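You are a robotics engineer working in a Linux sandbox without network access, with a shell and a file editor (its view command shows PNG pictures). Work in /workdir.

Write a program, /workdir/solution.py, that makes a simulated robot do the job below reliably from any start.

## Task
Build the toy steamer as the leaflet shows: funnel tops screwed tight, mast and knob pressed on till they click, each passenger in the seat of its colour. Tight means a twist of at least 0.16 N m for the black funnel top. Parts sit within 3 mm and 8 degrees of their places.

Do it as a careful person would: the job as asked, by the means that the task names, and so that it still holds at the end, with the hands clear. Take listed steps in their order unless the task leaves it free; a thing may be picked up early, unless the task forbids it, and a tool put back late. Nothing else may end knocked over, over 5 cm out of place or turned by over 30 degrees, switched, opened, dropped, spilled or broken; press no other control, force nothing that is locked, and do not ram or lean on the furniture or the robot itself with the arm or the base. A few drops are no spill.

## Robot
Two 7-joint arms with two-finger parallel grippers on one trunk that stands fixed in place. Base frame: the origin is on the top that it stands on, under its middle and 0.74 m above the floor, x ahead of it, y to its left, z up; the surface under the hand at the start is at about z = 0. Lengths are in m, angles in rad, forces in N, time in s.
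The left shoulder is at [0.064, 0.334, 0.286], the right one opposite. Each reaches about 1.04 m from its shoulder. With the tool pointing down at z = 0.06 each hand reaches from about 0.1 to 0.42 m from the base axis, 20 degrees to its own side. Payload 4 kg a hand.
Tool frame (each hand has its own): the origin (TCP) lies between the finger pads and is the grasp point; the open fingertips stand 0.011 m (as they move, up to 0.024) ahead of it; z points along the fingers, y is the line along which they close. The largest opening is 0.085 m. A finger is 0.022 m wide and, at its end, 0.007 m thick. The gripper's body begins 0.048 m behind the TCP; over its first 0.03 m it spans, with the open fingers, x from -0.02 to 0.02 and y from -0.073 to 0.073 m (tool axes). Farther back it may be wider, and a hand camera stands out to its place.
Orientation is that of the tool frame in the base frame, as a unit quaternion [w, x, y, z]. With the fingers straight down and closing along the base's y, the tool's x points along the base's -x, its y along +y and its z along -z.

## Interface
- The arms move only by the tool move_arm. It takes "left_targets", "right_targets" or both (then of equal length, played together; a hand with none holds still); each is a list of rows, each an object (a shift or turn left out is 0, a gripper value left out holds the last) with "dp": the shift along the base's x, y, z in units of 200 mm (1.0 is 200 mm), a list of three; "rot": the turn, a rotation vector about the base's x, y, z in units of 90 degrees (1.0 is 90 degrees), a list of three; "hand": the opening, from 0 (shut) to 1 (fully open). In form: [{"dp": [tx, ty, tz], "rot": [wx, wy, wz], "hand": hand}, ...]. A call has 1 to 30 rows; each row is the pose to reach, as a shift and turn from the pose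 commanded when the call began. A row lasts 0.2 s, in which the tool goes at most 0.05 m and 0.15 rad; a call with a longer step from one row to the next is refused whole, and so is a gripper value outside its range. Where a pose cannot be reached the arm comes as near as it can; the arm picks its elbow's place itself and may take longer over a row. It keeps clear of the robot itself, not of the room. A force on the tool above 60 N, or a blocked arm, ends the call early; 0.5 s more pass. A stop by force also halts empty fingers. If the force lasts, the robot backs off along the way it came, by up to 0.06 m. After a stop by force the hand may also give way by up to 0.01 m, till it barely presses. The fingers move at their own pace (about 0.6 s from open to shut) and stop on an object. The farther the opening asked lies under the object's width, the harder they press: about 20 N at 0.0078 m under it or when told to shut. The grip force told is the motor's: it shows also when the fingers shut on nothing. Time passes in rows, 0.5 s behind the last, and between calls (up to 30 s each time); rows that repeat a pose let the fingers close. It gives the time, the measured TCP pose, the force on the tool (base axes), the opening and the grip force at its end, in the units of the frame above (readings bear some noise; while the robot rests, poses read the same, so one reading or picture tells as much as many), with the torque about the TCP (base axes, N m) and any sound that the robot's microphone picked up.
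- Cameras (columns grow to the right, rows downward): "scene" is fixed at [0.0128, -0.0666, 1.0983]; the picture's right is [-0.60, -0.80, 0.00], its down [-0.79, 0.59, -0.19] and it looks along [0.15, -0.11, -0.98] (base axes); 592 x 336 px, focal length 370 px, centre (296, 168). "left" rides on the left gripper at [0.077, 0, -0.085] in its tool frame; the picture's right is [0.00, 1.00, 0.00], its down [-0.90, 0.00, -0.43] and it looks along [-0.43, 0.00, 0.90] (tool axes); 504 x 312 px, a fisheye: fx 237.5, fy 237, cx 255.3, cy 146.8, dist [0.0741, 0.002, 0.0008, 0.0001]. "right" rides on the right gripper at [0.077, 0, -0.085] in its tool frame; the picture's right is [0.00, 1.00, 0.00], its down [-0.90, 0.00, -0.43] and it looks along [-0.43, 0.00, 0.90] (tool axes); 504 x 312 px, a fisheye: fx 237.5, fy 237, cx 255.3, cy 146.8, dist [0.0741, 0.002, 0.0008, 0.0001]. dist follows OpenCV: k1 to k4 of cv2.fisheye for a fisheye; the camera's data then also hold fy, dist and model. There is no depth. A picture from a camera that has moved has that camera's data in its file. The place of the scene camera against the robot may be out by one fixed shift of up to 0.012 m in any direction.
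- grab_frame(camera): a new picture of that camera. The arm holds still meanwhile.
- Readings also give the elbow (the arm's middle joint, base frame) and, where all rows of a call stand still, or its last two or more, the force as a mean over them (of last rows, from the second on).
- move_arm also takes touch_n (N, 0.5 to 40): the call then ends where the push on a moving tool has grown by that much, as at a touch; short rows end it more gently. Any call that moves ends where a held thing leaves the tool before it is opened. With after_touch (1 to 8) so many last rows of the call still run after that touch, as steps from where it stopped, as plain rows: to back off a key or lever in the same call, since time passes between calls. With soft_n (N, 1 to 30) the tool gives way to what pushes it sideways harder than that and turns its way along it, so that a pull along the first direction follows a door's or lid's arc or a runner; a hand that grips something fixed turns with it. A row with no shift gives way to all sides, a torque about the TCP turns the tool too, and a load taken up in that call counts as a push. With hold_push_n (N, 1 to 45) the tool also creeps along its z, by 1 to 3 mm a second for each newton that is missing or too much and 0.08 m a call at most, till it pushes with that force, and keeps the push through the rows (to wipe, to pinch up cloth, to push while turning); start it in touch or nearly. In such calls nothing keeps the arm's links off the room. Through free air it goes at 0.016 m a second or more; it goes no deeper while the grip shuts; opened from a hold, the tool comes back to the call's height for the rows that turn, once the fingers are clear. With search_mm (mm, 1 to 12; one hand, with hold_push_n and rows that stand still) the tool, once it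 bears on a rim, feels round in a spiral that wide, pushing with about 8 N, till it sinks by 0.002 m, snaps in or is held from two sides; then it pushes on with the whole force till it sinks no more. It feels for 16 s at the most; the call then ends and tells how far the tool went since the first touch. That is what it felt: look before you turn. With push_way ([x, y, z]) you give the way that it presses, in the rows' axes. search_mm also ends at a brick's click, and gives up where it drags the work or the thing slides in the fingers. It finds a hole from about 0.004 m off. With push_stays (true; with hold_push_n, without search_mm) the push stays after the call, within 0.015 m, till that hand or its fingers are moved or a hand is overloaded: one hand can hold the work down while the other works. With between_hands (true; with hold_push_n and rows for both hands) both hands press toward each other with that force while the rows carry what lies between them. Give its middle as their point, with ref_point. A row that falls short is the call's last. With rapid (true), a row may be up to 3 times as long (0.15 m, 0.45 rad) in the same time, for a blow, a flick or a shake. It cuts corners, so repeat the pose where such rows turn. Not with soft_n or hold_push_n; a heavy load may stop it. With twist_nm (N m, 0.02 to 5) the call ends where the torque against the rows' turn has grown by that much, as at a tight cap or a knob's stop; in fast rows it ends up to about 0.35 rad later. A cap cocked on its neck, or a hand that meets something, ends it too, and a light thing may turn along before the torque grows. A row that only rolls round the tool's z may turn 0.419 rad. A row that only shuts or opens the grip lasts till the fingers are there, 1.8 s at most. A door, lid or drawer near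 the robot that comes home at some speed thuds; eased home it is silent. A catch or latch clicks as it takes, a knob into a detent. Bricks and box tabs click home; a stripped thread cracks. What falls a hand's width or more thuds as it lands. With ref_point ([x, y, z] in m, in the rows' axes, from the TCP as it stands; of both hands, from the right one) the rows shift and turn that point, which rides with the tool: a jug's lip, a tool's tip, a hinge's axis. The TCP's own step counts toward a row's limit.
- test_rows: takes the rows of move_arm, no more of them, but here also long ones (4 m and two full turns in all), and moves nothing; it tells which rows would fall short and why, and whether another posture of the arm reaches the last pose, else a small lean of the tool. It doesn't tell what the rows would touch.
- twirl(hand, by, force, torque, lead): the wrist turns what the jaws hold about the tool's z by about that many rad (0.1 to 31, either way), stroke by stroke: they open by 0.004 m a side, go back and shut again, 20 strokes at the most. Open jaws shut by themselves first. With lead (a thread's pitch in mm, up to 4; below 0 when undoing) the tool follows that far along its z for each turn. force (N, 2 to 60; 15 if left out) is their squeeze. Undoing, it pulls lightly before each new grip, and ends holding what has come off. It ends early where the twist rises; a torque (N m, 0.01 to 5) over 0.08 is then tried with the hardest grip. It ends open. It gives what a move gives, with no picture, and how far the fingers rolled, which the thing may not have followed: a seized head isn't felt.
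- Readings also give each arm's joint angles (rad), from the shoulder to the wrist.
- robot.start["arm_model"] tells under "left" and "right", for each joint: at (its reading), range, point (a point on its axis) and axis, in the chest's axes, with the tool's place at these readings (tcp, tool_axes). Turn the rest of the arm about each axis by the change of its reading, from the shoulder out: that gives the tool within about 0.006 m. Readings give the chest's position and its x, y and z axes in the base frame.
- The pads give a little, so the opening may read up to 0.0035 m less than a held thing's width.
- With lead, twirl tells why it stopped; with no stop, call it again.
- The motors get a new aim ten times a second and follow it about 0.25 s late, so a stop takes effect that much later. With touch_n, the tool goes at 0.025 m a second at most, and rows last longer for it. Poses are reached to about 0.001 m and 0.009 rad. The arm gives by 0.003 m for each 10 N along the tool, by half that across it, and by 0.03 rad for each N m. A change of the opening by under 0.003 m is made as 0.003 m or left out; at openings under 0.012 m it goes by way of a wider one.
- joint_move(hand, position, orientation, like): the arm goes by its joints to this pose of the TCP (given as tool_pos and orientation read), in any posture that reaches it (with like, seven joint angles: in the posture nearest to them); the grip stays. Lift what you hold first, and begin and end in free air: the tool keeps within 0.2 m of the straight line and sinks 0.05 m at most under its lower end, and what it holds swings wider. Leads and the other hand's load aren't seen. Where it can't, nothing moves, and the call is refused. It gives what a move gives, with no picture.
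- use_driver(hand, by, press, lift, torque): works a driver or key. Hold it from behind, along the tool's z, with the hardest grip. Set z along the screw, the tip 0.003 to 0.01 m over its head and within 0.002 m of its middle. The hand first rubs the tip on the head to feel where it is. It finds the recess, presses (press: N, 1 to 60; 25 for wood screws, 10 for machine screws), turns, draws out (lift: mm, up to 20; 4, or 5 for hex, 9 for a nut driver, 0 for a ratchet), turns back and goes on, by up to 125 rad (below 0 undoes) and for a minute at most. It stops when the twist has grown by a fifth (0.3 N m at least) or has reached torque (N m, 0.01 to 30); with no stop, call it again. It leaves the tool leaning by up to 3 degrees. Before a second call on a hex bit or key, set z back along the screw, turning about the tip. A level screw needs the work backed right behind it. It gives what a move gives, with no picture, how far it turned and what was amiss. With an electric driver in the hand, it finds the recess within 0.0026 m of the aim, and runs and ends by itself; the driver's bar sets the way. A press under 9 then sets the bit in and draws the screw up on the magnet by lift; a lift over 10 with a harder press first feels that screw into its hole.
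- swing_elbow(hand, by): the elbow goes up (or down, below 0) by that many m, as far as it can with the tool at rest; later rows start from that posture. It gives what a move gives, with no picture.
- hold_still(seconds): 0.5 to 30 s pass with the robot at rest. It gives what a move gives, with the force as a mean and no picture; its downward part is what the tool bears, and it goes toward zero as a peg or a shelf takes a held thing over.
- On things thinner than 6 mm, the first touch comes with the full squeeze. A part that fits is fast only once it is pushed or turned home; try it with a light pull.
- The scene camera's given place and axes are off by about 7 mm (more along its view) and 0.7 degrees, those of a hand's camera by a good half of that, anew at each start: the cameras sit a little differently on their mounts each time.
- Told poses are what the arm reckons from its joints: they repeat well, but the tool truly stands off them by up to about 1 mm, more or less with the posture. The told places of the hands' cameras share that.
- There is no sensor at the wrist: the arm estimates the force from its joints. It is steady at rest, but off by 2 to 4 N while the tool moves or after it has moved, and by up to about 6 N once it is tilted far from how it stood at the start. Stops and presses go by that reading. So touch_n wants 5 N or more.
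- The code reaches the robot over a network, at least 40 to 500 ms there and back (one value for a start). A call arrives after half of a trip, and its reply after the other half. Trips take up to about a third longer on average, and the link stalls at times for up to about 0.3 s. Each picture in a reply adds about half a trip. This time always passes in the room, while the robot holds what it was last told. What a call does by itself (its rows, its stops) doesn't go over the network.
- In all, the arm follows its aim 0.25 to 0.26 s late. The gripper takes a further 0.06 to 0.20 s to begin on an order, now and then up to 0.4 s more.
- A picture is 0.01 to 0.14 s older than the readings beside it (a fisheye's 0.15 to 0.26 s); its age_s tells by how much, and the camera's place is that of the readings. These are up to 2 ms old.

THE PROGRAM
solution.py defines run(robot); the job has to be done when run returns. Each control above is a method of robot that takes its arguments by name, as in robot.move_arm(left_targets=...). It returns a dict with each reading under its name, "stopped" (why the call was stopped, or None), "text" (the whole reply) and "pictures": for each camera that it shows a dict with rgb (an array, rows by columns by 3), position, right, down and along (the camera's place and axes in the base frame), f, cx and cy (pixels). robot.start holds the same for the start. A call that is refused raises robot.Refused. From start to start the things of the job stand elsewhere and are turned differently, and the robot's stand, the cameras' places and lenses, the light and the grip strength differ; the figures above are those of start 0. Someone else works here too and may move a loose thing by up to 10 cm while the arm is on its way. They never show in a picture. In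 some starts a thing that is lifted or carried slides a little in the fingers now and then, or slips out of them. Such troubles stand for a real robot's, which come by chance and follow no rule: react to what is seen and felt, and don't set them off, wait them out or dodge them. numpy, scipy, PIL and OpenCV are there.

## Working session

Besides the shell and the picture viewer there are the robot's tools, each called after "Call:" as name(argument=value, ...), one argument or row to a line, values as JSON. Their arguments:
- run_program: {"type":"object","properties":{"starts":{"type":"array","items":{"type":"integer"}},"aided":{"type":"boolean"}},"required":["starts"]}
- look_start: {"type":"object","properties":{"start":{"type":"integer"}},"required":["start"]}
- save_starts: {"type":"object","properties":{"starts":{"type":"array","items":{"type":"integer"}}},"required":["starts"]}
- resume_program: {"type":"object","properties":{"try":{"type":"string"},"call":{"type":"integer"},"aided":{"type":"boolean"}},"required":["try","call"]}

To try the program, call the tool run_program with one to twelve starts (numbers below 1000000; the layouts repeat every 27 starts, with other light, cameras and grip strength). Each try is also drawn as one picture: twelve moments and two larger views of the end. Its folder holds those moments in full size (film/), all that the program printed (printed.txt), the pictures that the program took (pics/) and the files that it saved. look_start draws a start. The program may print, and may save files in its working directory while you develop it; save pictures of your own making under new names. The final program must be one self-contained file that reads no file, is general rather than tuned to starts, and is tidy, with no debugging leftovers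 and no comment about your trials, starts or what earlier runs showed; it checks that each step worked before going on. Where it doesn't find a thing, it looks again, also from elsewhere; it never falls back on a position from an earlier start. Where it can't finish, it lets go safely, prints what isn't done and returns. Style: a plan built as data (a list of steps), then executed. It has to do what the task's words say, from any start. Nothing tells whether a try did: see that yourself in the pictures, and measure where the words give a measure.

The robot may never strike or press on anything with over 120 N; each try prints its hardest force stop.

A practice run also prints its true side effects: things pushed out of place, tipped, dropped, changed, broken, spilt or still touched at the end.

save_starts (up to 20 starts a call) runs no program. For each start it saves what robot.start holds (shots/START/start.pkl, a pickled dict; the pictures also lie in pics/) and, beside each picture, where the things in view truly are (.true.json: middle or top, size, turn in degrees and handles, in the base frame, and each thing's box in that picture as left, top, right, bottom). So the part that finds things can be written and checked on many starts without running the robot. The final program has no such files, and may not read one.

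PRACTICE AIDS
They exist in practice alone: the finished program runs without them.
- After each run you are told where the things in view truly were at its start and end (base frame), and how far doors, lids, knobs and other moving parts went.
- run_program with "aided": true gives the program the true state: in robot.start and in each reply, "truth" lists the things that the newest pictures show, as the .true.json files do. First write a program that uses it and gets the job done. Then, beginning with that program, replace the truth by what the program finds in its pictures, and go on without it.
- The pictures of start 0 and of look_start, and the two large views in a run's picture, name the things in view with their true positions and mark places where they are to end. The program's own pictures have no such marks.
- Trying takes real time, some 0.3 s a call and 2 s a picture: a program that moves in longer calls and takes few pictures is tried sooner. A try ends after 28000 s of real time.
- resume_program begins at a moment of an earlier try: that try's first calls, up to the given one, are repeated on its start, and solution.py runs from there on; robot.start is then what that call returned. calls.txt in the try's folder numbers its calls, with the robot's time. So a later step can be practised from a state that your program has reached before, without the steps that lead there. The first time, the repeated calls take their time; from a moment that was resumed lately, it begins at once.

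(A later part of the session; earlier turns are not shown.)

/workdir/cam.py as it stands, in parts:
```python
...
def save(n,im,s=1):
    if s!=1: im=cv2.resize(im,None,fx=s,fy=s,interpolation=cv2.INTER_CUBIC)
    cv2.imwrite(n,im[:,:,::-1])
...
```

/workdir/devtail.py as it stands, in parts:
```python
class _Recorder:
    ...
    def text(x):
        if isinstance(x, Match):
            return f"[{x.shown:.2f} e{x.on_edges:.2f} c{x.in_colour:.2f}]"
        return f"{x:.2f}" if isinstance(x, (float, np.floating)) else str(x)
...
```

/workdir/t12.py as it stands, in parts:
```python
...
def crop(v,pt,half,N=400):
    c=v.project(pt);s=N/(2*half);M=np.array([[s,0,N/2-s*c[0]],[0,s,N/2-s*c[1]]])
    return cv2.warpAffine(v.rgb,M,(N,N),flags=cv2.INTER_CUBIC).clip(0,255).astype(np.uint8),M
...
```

```bash
cd /workdir && cat src/g_builder.py
```

```text
# ---------------------------------------------------------------- the work

LOOKOUTS = [np.array([x, y, 0]) for x in (0.35, 0.1) for y in (0, -0.28, 0.25, -0.55)]
CALIBRATION_VIEWS = [(0.40, 0, -20), (0.29, -90, -10), (0.29, 180, 10), (0.29, 0, 25), (0.29, 90, -10), (0.24, 0, 0)]
ABOVE_ALL_PARTS, ABOVE_LOW_PARTS = 0.17, 0.135
HOVER = 5 * MM
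SEAT_TOLERANCE = 2.5 * MM
TOUCH = 6
THREAD_PITCH, THREAD_LENGTH = 3 * MM, 8.2 * MM
TIGHT = 0.3
CLICK_TRAVEL, CLICK_FORCES = 2.5 * MM, (25, 33, 40)


class Builder:
    """Finds the parts and mounts them, with one arm at work and the other at rest."""

    def __init__(self, robot, parts):
        self.arms = [Arm(robot, side) for side in ("left", "right")]
        self.scene = Scene([arm.shoulder for arm in self.arms], parts)
        self.refusal = robot.Refused
        self.seats = None
        self.shunned = []
        self.on_hull = {}

    # ---- moving

    def nearest_arms(self, point):
        middle = self.scene.hull.position[1] if self.scene.hull else -np.inf
        return self.arms if point[1] > middle else self.arms[::-1]

    def cross(self, arm, target):
        """Takes the hand to a pose: straight up, across by the joints, and straight down."""
        lowest = ABOVE_ALL_PARTS if self.scene.missing and not arm.held else 0
        way = way_across(arm, target, self.scene.obstacles(), lowest)
        try:
            if not way:
                raise Trouble(f"the {arm.side} arm has no free way there")
            start, stations, goal = way
            dbg("cross", arm.side, start[2, 3], len(stations), goal[:3, 3])  #DBG
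            if start[2, 3] > arm.tool[2, 3] + MM:
                arm.move(start, 0.025)
            for joints in stations:
                arm.swing(arm.tool_at(joints), joints)
            arm.swing(goal, arm.posture(goal))
            if goal[2, 3] > target[2, 3] + MM:
                arm.move(target, 0.025)
        except Trouble:
            self.shunned.append(target)
            raise

    def park(self, arm):
        if norm((arm.tool - arm.rest)[:3, 3]) > 0.01:
            self.cross(arm, arm.rest)

    def other(self, arm):
        return self.arms[arm is self.arms[0]]

    def travel(self, arm, target):
        self.park(self.other(arm))
        self.cross(arm, target)

    # ---- looking

    def watch(self, arm, target, distance, yaw, lean=-10 * DEG, lowest=ABOVE_ALL_PARTS):
        """A view of the target, from as near to that side and lean as the arm can get."""
        if not arm.held and arm.opening < MAX_OPENING - 5 * MM:
            self.withdraw(arm)
            arm.set_opening(MAX_OPENING)
        obstacles = self.scene.obstacles()
        changes = product(np.arange(-180, 180, 20) * DEG, np.arange(-20, 51, 10) * DEG)
        for aside, over in sorted(changes, key=lambda change: abs(change[0]) + 2 * abs(change[1])):
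            tool = viewpoint(target, distance, yaw + aside, lean + over)
            if (tool[2, 3] > lowest and arm.posture(tool) is not None
                    and obstacles.room(moved(raised(tool, -0.02), arm.cloud)) >= ROOM):
                self.travel(arm, tool)
                return arm.look()
        raise Trouble(f"the {arm.side} arm cannot look there")

    def withdraw(self, arm):
        if arm.tool[2, 3] < ABOVE_ALL_PARTS + 0.05:
            arm.rise(ABOVE_ALL_PARTS + 0.05 - arm.tool[2, 3], 0.02)

    def find_hull(self, arm):
        known = [self.scene.hull.position] if self.scene.hull else []
        for spot, yaw in product(known + LOOKOUTS[:3], (0, 90 * DEG)):
            view = self.watch(arm, spot, 0.4, yaw)
            for match in search(Sight(view, HULL), headings(HULL, np.eye(4)), around(spot, 0.25))[:1]:
                return self.scene.put_hull(match.thing.pose)
        raise Trouble("the hull is nowhere to be seen")

    def calibrate(self, arm):
        """Learns how the arm's camera sits, from views of the bare hull; gives those views."""
        centre = self.scene.hull.position + DECK_LEVEL * MM * UP
        views = [self.watch(arm, centre, distance, yaw * DEG, lean * DEG) for distance, yaw, lean in CALIBRATION_VIEWS]
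        correction, pose = calibrate(views, self.scene.hull.pose)
        for view in views:
            view.camera = view.told @ correction
        marks = [judge([Sight(view, HULL)], pose).on_edges for view in views]
        dbg("calibrated", arm.side, correction[:3, 3] * 1000, rotation_between(np.eye(4), correction) * 1000, pose[:2, 3] * 1000, heading(pose) / DEG, np.array(marks))  #DBG
        if min(marks) < 0.6:
            raise Trouble("the views of the hull disagree")
        arm.correction = correction
        self.scene.put_hull(pose)
        return views

    def views_of(self, spot):
        """Two views of a spot from different sides."""
        arm = self.nearest_arms(spot)[0]
        views = [self.watch(arm, spot, 0.36, 0), self.watch(arm, spot, 0.32, -60 * DEG * np.sign(arm.shoulder[1]))]
        self.scene.find_trays(views[0], around(spot, 0.15))
        return views

    def survey(self):
        """Finds the hull, the leaflet, the trays and the parts, and calibrates both cameras."""
        scene = self.scene
        self.find_hull(self.arms[0])
        views, areas = [], []
        for arm in self.arms:
            of_hull = self.calibrate(arm)
            if not any(thing.shape is LEAFLET for thing in scene.fixtures):
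                any(scene.find_leaflet(view) for view in of_hull)
            if len(scene.trays) < 2:
                scene.find_trays(of_hull[0], around(scene.hull.position, 0.45))
            for spot in [tray.position for tray in scene.trays if self.nearest_arms(tray.position)[0] is arm]:
                views += self.views_of(spot)
                areas += [around(spot, 0.2)] * 2
        self.seats = seat_colours(of_hull, scene.hull.pose)
        dbg("survey", self.seats, [t.position * 1000 for t in scene.trays + scene.fixtures[3:]])  #DBG
        scene.recognise(views, areas)
        self.hunt(scene.hull.position)

    def hunt(self, near):
        """Looks for the missing parts, first around a point and then all over the table."""
        scene, examined = self.scene, []
        twins = [thing.position for thing in scene.loose if thing.shape in scene.missing]
        for spot in [near * [1, 1, 0]] + sorted(LOOKOUTS, key=lambda spot: norm(spot - [*twins, near][0])):
            if scene.missing:
                dbg("hunt", spot, [shape.name for shape in scene.missing])  #DBG
                with suppress(Trouble):
                    self.search_spot(spot, examined)

    def search_spot(self, spot, examined):
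        """Looks at a spot, and closely at a few things there that may be missing parts and are not yet examined."""
        scene, views = self.scene, self.views_of(spot)
        most = len(examined) + len(scene.missing) + 2
        for match in scene.suspects(views, spot):
            suspect = match.thing
            known = any(old.shape is suspect.shape and norm(old.middle - suspect.middle) < 0.02 for old in examined)
            if known or suspect.shape not in scene.missing:
                continue
            examined.append(suspect)
            dbg("suspect", suspect.shape.name, suspect.middle * 1000, np.arccos(suspect.pose[2, 2].clip(-1, 1)) / DEG, match)  #DBG
            if suspect.upright and suspect.shape.reversible and match.on_edges > 0.9:
                scene.take_in(views, [match])
            else:
                self.examine(suspect, views)
            if not scene.missing or len(examined) >= most:
                return

    def examine(self, suspect, far_views):
        """Looks at a suspect closely from all round, and takes it in as it lies if it is a part."""
        arm, views = self.nearest_arms(suspect.middle)[0], []
        for yaw in np.array([-90, 0, 90, 180]) * DEG:
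            with suppress(Trouble):
                views.append(self.watch(arm, suspect.middle, 0.23, yaw, 20 * DEG, ABOVE_LOW_PARTS))
        self.scene.identify(views + far_views[len(views) // 2:], suspect)

    # ---- taking and mounting

    def grip_level(self, thing):
        return max(thing.shape.grip_level, self.scene.floor(thing.position) + 2 * MM - thing.position[2])

    def choose_grip(self, thing, holds, goals, hover=HOVER):
        for arm in self.nearest_arms(thing.position):
            grip = best_grip(arm, thing, holds, goals, hover, self.scene, self.shunned)
            if grip:
                for pose in (thing.pose @ grip.spin, grip.goal):  #DBG
                    t = pose @ grip.hold; dbg("grip", arm.side, t[:3, 3] * 1000, "yaw", heading(t) / DEG, "lean", np.arcsin(-t[2, 0]) / DEG, "open", grip.opening * 1000, "cost", grip.cost)  #DBG
                return grip
        return None

    def take(self, thing, grip):
        """Picks a thing up, after two looks at it on the way down."""
        arm, scene, shape = grip.arm, self.scene, thing.shape
        top = moved(thing.pose, shape.corners)[:, 2].max()
        tips = moved(thing.pose @ grip.spin @ grip.hold, hand_shape(grip.opening).corners)[:, 2].min()
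        low = top - tips + 15 * MM

        def tool(height):
            return raised(thing.pose @ grip.spin @ grip.hold, height)

        self.travel(arm, tool(low + 0.07))
        arm.set_opening(grip.opening)
        for height in (low + 0.07, low):
            view, expected = arm.look(), thing.middle
            if not scene.follow(view, thing):
                scene.loose.remove(thing)
                raise Lost(f"the {shape.name} was not where it had been", expected)
            dbg("look", shape.name, (thing.middle - expected) * 1000, judge([scene.sight(view, shape, thing)], thing.pose))  #DBG
            scene.follow_others(view, thing)
            cramped = np.isinf(strain(arm, tool(0), grip.opening, scene.obstacles(), (), MM))
            if cramped or norm(thing.middle - expected) > 10 * MM:
                raise Trouble(f"the {shape.name} or a thing beside it has been moved")
            arm.move(tool(height), 0.02)
            if height > low:
                arm.move(tool(low), 0.02)
        if arm.lower(low, TOUCH + 2) < low - 2 * MM:
            self.shunned.append(tool(0))
            raise Trouble(f"the fingers met something on their way to the {shape.name}")
        arm.set_opening(0)
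        dbg("shut", arm.opening * 1000, (arm.measured - arm.aim)[:3, 3] * 1000)  #DBG
        held = Thing(shape, inverse(grip.hold))
        if not -5.5 * MM < arm.opening - held.width < 3 * MM:
            self.shunned.append(tool(0))
            arm.set_opening(grip.opening)
            raise Trouble(f"the fingers did not close on the {shape.name}")
        scene.loose.remove(thing)
        arm.held = held
        self.check_hold(arm, arm.look(settle=False), lifted=False)
        arm.rise(0.03, 0.01)

    def check_hold(self, arm, view, lifted=True):
        """Corrects by a view how the part sits between the fingers."""
        arm.held.pose = fit_in_hand(self.scene.sight(view, arm.held.shape, in_hand=True), arm.held, lifted)

    def line_up(self, arm, seat, height, play=None):
        """Looks at the hull and at the part in the hand, and brings the part to that height over its seat.

        Tells how far over the seat the part has to be let go, so that the fingers keep clear.
        """
        scene, view, before = self.scene, arm.look(), self.scene.hull
        if not scene.follow_hull(view, play) or norm(scene.hull.position - before.position) > 10 * MM:
            self.withdraw(arm)
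            self.find_hull(self.other(arm))
            raise Trouble("the hull has been moved")
        self.check_hold(arm, view)
        tool, obstacles = scene.hull.pose @ seat @ inverse(arm.held.pose), scene.obstacles()
        dbg("line up", (raised(tool, height) - arm.tool)[:3, 3] * 1000, rotation_between(arm.tool, tool) / DEG, (arm.measured - arm.aim)[:3, 3] * 1000)  #DBG
        for spare in np.arange(5) * MM:
            if np.isfinite(strain(arm, raised(tool, spare), arm.opening, obstacles, (), 0)):
                arm.move(raised(tool, height), 0.01)
                return spare
        raise Trouble(f"the {arm.held.shape.name} cannot be mounted as it is held")

    def insert(self, arm, seat, entry, short):
        """Lowers the part onto the peg that ends entry above its seat, till it is that short of the seat."""
        def gap():
            return (arm.tool @ arm.held.pose)[2, 3] - seat[2, 3]

        self.travel(arm, raised(self.scene.hull.pose @ seat @ inverse(arm.held.pose), entry + 0.05))
        self.line_up(arm, seat, entry + 0.05)
        arm.lower(0.05 - HOVER, TOUCH)
        height = entry + HOVER
        for attempt in range(4):
            end = max(short, self.line_up(arm, seat, height, 0.4 * MM))
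            arm.lower(gap() - end + SEAT_TOLERANCE, TOUCH)
            dbg("lowered", gap() * 1000, (arm.measured - arm.aim)[:3, 3] * 1000)  #DBG
            if attempt and gap() > end + SEAT_TOLERANCE:
                arm.feel_down(TOUCH + 2)
                dbg("felt", gap() * 1000)  #DBG
            if gap() < end + SEAT_TOLERANCE:
                return
            arm.rise(HOVER)
            height = gap()
        arm.rise(max(HOVER, entry + 0.02 - gap()))
        raise Trouble(f"the {arm.held.shape.name} did not go on")

    def click_home(self, arm):
        """Pushes the part in the hand till it clicks. A tall one that won't is taken off again, lest it topple."""
        shape = arm.held.shape
        tall = shape.height > 4 * shape.radius
        for force in CLICK_FORCES if tall else CLICK_FORCES[:1]:
            if not arm.fastened:
                arm.lower(CLICK_TRAVEL + force * GIVE, force, MM)
                dbg("pushed", force, arm.fastened)  #DBG
        if tall and not arm.fastened:
            arm.rise(0.04)
            raise Trouble(f"the {shape.name} did not click")

    def screw_tight(self, arm, part, height):
        """Runs a top that stands so high over its seat down its thread, and tightens it."""
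        hold, tight = hold_on(part.shape, 0, part.shape.grip_level), False
        if arm.held and norm(arm.held.pose[:2, 3]) > 1.2 * MM:
            arm.release()
        for angle in (max(2 * np.pi * height / THREAD_PITCH - 3, 2 * np.pi), 2 * np.pi, 2 * np.pi, 2 * np.pi):
            if not arm.held:
                arm.move(placed(arm.tool, moved(raised(part.pose, height), hold[:3, 3])), 0.012)
            before, tight, height = tight, arm.twirl(angle, TIGHT, THREAD_PITCH), 2 * MM
            if before and tight:
                break
        arm.fastened = True

    def press(self, arm, part, height, force):
        """Presses on a part that stands so high over its seat; the fingertips straddle a post that runs through it."""
        opening = 14 * MM if part.shape.reversible or part.shape is BASKET else 0
        arm.set_opening(opening)
        above = part.position + (height + part.shape.height + 0.015) * UP
        arm.move(placed(arm.tool, above - fingertip(opening) * arm.tool[:3, 2]), 0.02)
        arm.lower(0.015 + height + 1.3 * force * GIVE, force, MM)
        arm.fastened |= force >= CLICK_FORCES[-1]

    def standing(self, part, view):
        """How far above its seat a mounted part shows, or None if it does not show there."""
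        self.scene.follow_hull(view, 0.4 * MM)
        sight = self.scene.sight(view, part.shape, part)
        pose, _ = sight.slide(part.pose, np.outer(np.arange(-2, 20), MM * UP))
        match = fit([sight], pose, resting(part.shape, pose, 0.1 * MM, 5 * MM))
        dbg("standing", (match.thing.pose - part.pose)[:3, 3] * 1000, match)  #DBG
        return (match.thing.pose - part.pose)[2, 3] if match.good else None

    def mount(self, step):
        """Does one step of the plan and checks it."""
        if step not in self.on_hull:
            self.put_on(step)
        self.confirm(step)

    def fetch(self, step):
        """Picks up a part for the step, in a hold by which it can be mounted; gives that grip."""
        scene, shape = self.scene, step.part
        if shape in scene.missing:
            self.hunt(scene.hull.position)
        for _ in range(5):
            choices = [thing for thing in scene.loose if thing.shape is shape]
            if not choices:
                raise Trouble(f"the {shape.name} is nowhere to be seen")
            thing = min(choices, key=lambda thing: norm(thing.position - scene.hull.position))
            leans = LEANS[:1] if step.finish == "screw" else LEANS
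            holds = [hold_on(shape, lean, self.grip_level(thing)) for lean in leans]
            grip = thing.upright and self.choose_grip(thing, holds, [scene.hull.pose @ step.seat], step.travel + HOVER)
            if grip:
                self.take(thing, grip)
                return grip
            if thing.on_edge:
                self.shove(thing)
            if not any(self.rearrange(other) for other in [thing, *scene.neighbours(thing)]):
                self.shove(thing)
                break
        raise Trouble(f"there is no way to take the {shape.name} to its place")

    def put_on(self, step):
        scene, grip = self.scene, self.fetch(step)
        arm, seat = grip.arm, inverse(scene.hull.pose) @ grip.goal
        arm.fastened = False
        try:
            self.insert(arm, seat, step.travel, {"screw": THREAD_LENGTH, "click": CLICK_TRAVEL}.get(step.finish, 0))
            if step.finish == "click":
                self.click_home(arm)
        except Lost as lost:
            far = norm((lost.place - grip.goal[:3, 3])[:2]) > 0.03
            if far or self.inspect(arm, Thing(step.part, scene.hull.pose @ seat)) is None:
                raise
        part = Thing(step.part, scene.hull.pose @ seat)
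        scene.mounted.append(part)
        self.on_hull[step] = part, grip
        if arm.held and step.finish == "screw":
            self.screw_tight(arm, part, THREAD_LENGTH)
        elif arm.held:
            arm.release()

    def inspect(self, arm, part):
        """How far over its seat a part stands, by a look from above and, if it seems amiss, from two more sides."""
        tips = moved(arm.tool, hand_shape(arm.opening).corners)[:, 2].min()
        arm.rise(max(MM, part.position[2] + part.shape.height + 0.025 - tips))
        heights = [self.standing(part, arm.look())]
        for aside in (60, -120):
            if heights[-1] is None or heights[-1] > SEAT_TOLERANCE:
                heights.append(self.standing(part, self.watch(arm, part.middle, 0.27, heading(arm.tool) + aside * DEG)))
        return min((height for height in heights if height is not None), default=None)

    def confirm(self, step):
        """Makes sure that a part just let go sits on its seat and is fastened if it should be; helps it home if not."""
        part, grip = self.on_hull[step]
        arm, forces = grip.arm, list(CLICK_FORCES if step.finish else [2 * TOUCH])
        while (height := self.inspect(arm, part)) is not None:
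            if height <= SEAT_TOLERANCE and (arm.fastened or not step.finish):
                return
            if not forces:
                break
            force = forces.pop(0)
            self.travel(arm, raised(part.pose @ grip.hold, height + part.shape.height + 0.025))
            if step.finish == "screw":
                self.screw_tight(arm, part, height)
            else:
                self.press(arm, part, height, force)
        if height is None:
            return self.trace(step)
        if not step.finish:
            self.scene.mounted.remove(self.on_hull.pop(step)[0])
            self.scene.loose.append(Thing(part.shape, raised(part.pose, height)))
        raise Trouble(f"the {part.shape.name} stands too high")

    def trace(self, step):
        """Looks for a part that went home by feel but does not show there; it counts as mounted unless it turns up."""
        scene, (part, _) = self.scene, self.on_hull[step]
        scene.mounted.remove(part)
        self.hunt(part.position)
        scene.loose = [thing for thing in scene.loose if norm(thing.middle - part.middle) > SEAT_TOLERANCE]
        if part.shape not in scene.missing:
            del self.on_hull[step]
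            raise Trouble(f"the {part.shape.name} did not stay on")
        scene.mounted.append(part)

    def rearrange(self, thing):
        """Puts a thing where both arms reach it, and nearer to upright if it is not; tells whether there was a way."""
        holds = spare_holds(thing.shape, self.grip_level(thing)) + ([] if thing.upright else tilting_holds(thing.shape))
        obstacles = self.scene.obstacles()
        holds = [hold for hold in holds
                 if any(list(usable(arm, thing.shape, [thing.pose], [hold], obstacles)) for arm in self.arms)]
        for goals in stopovers(self.arms, thing, self.scene) if holds else []:
            grip = goals and self.choose_grip(thing, holds, goals)
            if grip:
                self.take(thing, grip)
                self.set_down(grip.arm, grip.goal)
                return True
        return False

    def shove(self, thing):
        """Pushes a thing with shut fingers, if there is a way; it has to be found anew after that."""
        push = best_push(self.arms, thing, self.scene, self.shunned)
        if push:
            arm, start, way, length = push
            dbg("shove", thing.shape.name, arm.side, start[:3, 3] * 1000, way, length)  #DBG
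            self.shunned.append(start)
            self.withdraw(arm)
            arm.set_opening(0)
            self.travel(arm, raised(start, 0.06))
            if arm.lower(0.06, TOUCH + 2) < 0.056:
                raise Trouble(f"the fingers met something on their way to the {thing.shape.name}")
            self.scene.loose.remove(thing)
            arm.probe(way, length, TOUCH + 2)
            arm.move(shift(*-5 * MM * way) @ arm.tool)
            raise Lost(f"the {thing.shape.name} could not be taken as it lay and has been pushed", arm.tool[:3, 3])

    def recover(self, trouble):
        """Leaves both hands empty and clear of the table, and looks for a part that got lost."""
        for arm in self.arms:
            if arm.held:
                self.withdraw(arm)
                self.put_down(arm)
            self.withdraw(arm)
        if isinstance(trouble, Lost):
            self.hunt(trouble.place)

    def put_down(self, arm):
        """Puts the part in the hand on the nearest free spot, upright if the hold allows."""
        scene, held, obstacles = self.scene, arm.held, self.scene.obstacles()
        for rest, spot in product(rests(held.shape), list(scene.free_spots(arm.tool[:3, 3]))):
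            goals = [goal @ spin for goal in scene.resting_at(spot, held.shape, headings(held.shape, rest))
                     for spin in symmetries(held.shape)]
            strains = [strain(arm, raised(goal @ inverse(held.pose), 8 * MM), held.width + 2 * RELEASE_GAP, obstacles)
                       for goal in goals]
            if np.isfinite(strains).any():
                return self.set_down(arm, goals[np.argmin(strains)])
        self.let_go(arm)
        raise Lost(f"there was no free spot for the {held.shape.name}", arm.tool[:3, 3])

    def let_go(self, arm):
        """Lowers the part in the hand till it touches what is under it, and leaves it there."""
        arm.lower(arm.tool[2, 3], TOUCH, 0.01)
        arm.release()

    def stand_clear(self, arm):
        if arm.held:
            self.let_go(arm)
        self.park(arm)

    def set_down(self, arm, goal):
        self.travel(arm, raised(goal @ inverse(arm.held.pose), 0.04))
        self.check_hold(arm, arm.look())
        arm.move(raised(goal @ inverse(arm.held.pose), 0.03), 0.02)
        arm.lower(0.03 + 4 * MM, TOUCH)
        thing = Thing(arm.held.shape, raised(goal, -moved(goal, arm.held.shape.corners)[:, 2].min()))
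        arm.release()
        self.scene.loose.append(thing)
        arm.rise(thing.shape.height + 0.02)
```

```bash
cd /workdir && cat > mont.py <<'EOF'
import sys
from PIL import Image, ImageDraw
import glob
def mont(run, ids, out, cols=3, crop=None, scale=1):
    ims=[]
    for i in ids:
        f=glob.glob(f'runs/{run}/pics/{int(i):03d}_*.png')[0]
        im=Image.open(f).convert('RGB')
        if crop: im=im.crop(crop)
        if scale!=1: im=im.resize((int(im.width*scale),int(im.height*scale)),Image.LANCZOS)
        ImageDraw.Draw(im).text((4,4),f.split('/')[-1],fill=(255,255,0))
        ims.append(im)
    w,h=ims[0].size
    rows=(len(ims)+cols-1)//cols
    M=Image.new('RGB',(w*cols,h*rows))
    for k,im in enumerate(ims): M.paste(im,((k%cols)*w,(k//cols)*h))
    M.save(out)
if __name__=='__main__':
    mont(sys.argv[1], sys.argv[2:], '/tmp/m.png')
EOF
python mont.py 022_start89 415 427 431 435 440 443 448 453 458 463 468 472 && cp /tmp/m.png /tmp/m1.png && python mont.py 022_start89 476 484 494 498 502 510 521 525 529 534 538 543 && cp /tmp/m.png /tmp/m2.png; sed -n 345,397p runs/022_start89/calls.txt | awk '{printf "%s:%s:%s  ", $1,$2,$4} END{print ""}'
```

```text
345:763.9:move_arm  346:765.7:move_arm  347:767.5:move_arm  348:769.1:hold_still  349:769.7:grab_frame  350:771.6:move_arm  351:775.7:joint_move  352:777.5:move_arm  353:778.9:move_arm  354:780.3:hold_still  355:780.8:grab_frame  356:782.9:move_arm  357:785.0:move_arm  358:786.6:hold_still  359:787.0:grab_frame  360:788.9:move_arm  361:791.2:move_arm  362:792.9:move_arm  363:793.4:grab_frame  364:795.4:move_arm  365:799.2:joint_move  366:800.7:hold_still  367:801.2:grab_frame  368:803.2:move_arm  369:806.7:move_arm  370:808.3:hold_still  371:808.9:grab_frame  372:810.7:move_arm  373:812.8:move_arm  374:876.9:twirl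  375:878.3:move_arm  376:908.4:twirl  377:909.8:move_arm  378:921.8:twirl  379:923.9:move_arm  380:925.4:hold_still  381:926.0:grab_frame  382:933.2:joint_move  383:934.5:move_arm  384:936.0:hold_still  385:936.6:grab_frame  386:938.5:move_arm  387:940.5:move_arm  388:942.0:hold_still  389:942.6:grab_frame  390:945.8:move_arm  391:947.4:move_arm  392:951.1:joint_move  393:952.6:hold_still  394:953.2:grab_frame  395:958.0:joint_move  396:959.5:hold_still  397:960.0:grab_frame  
```

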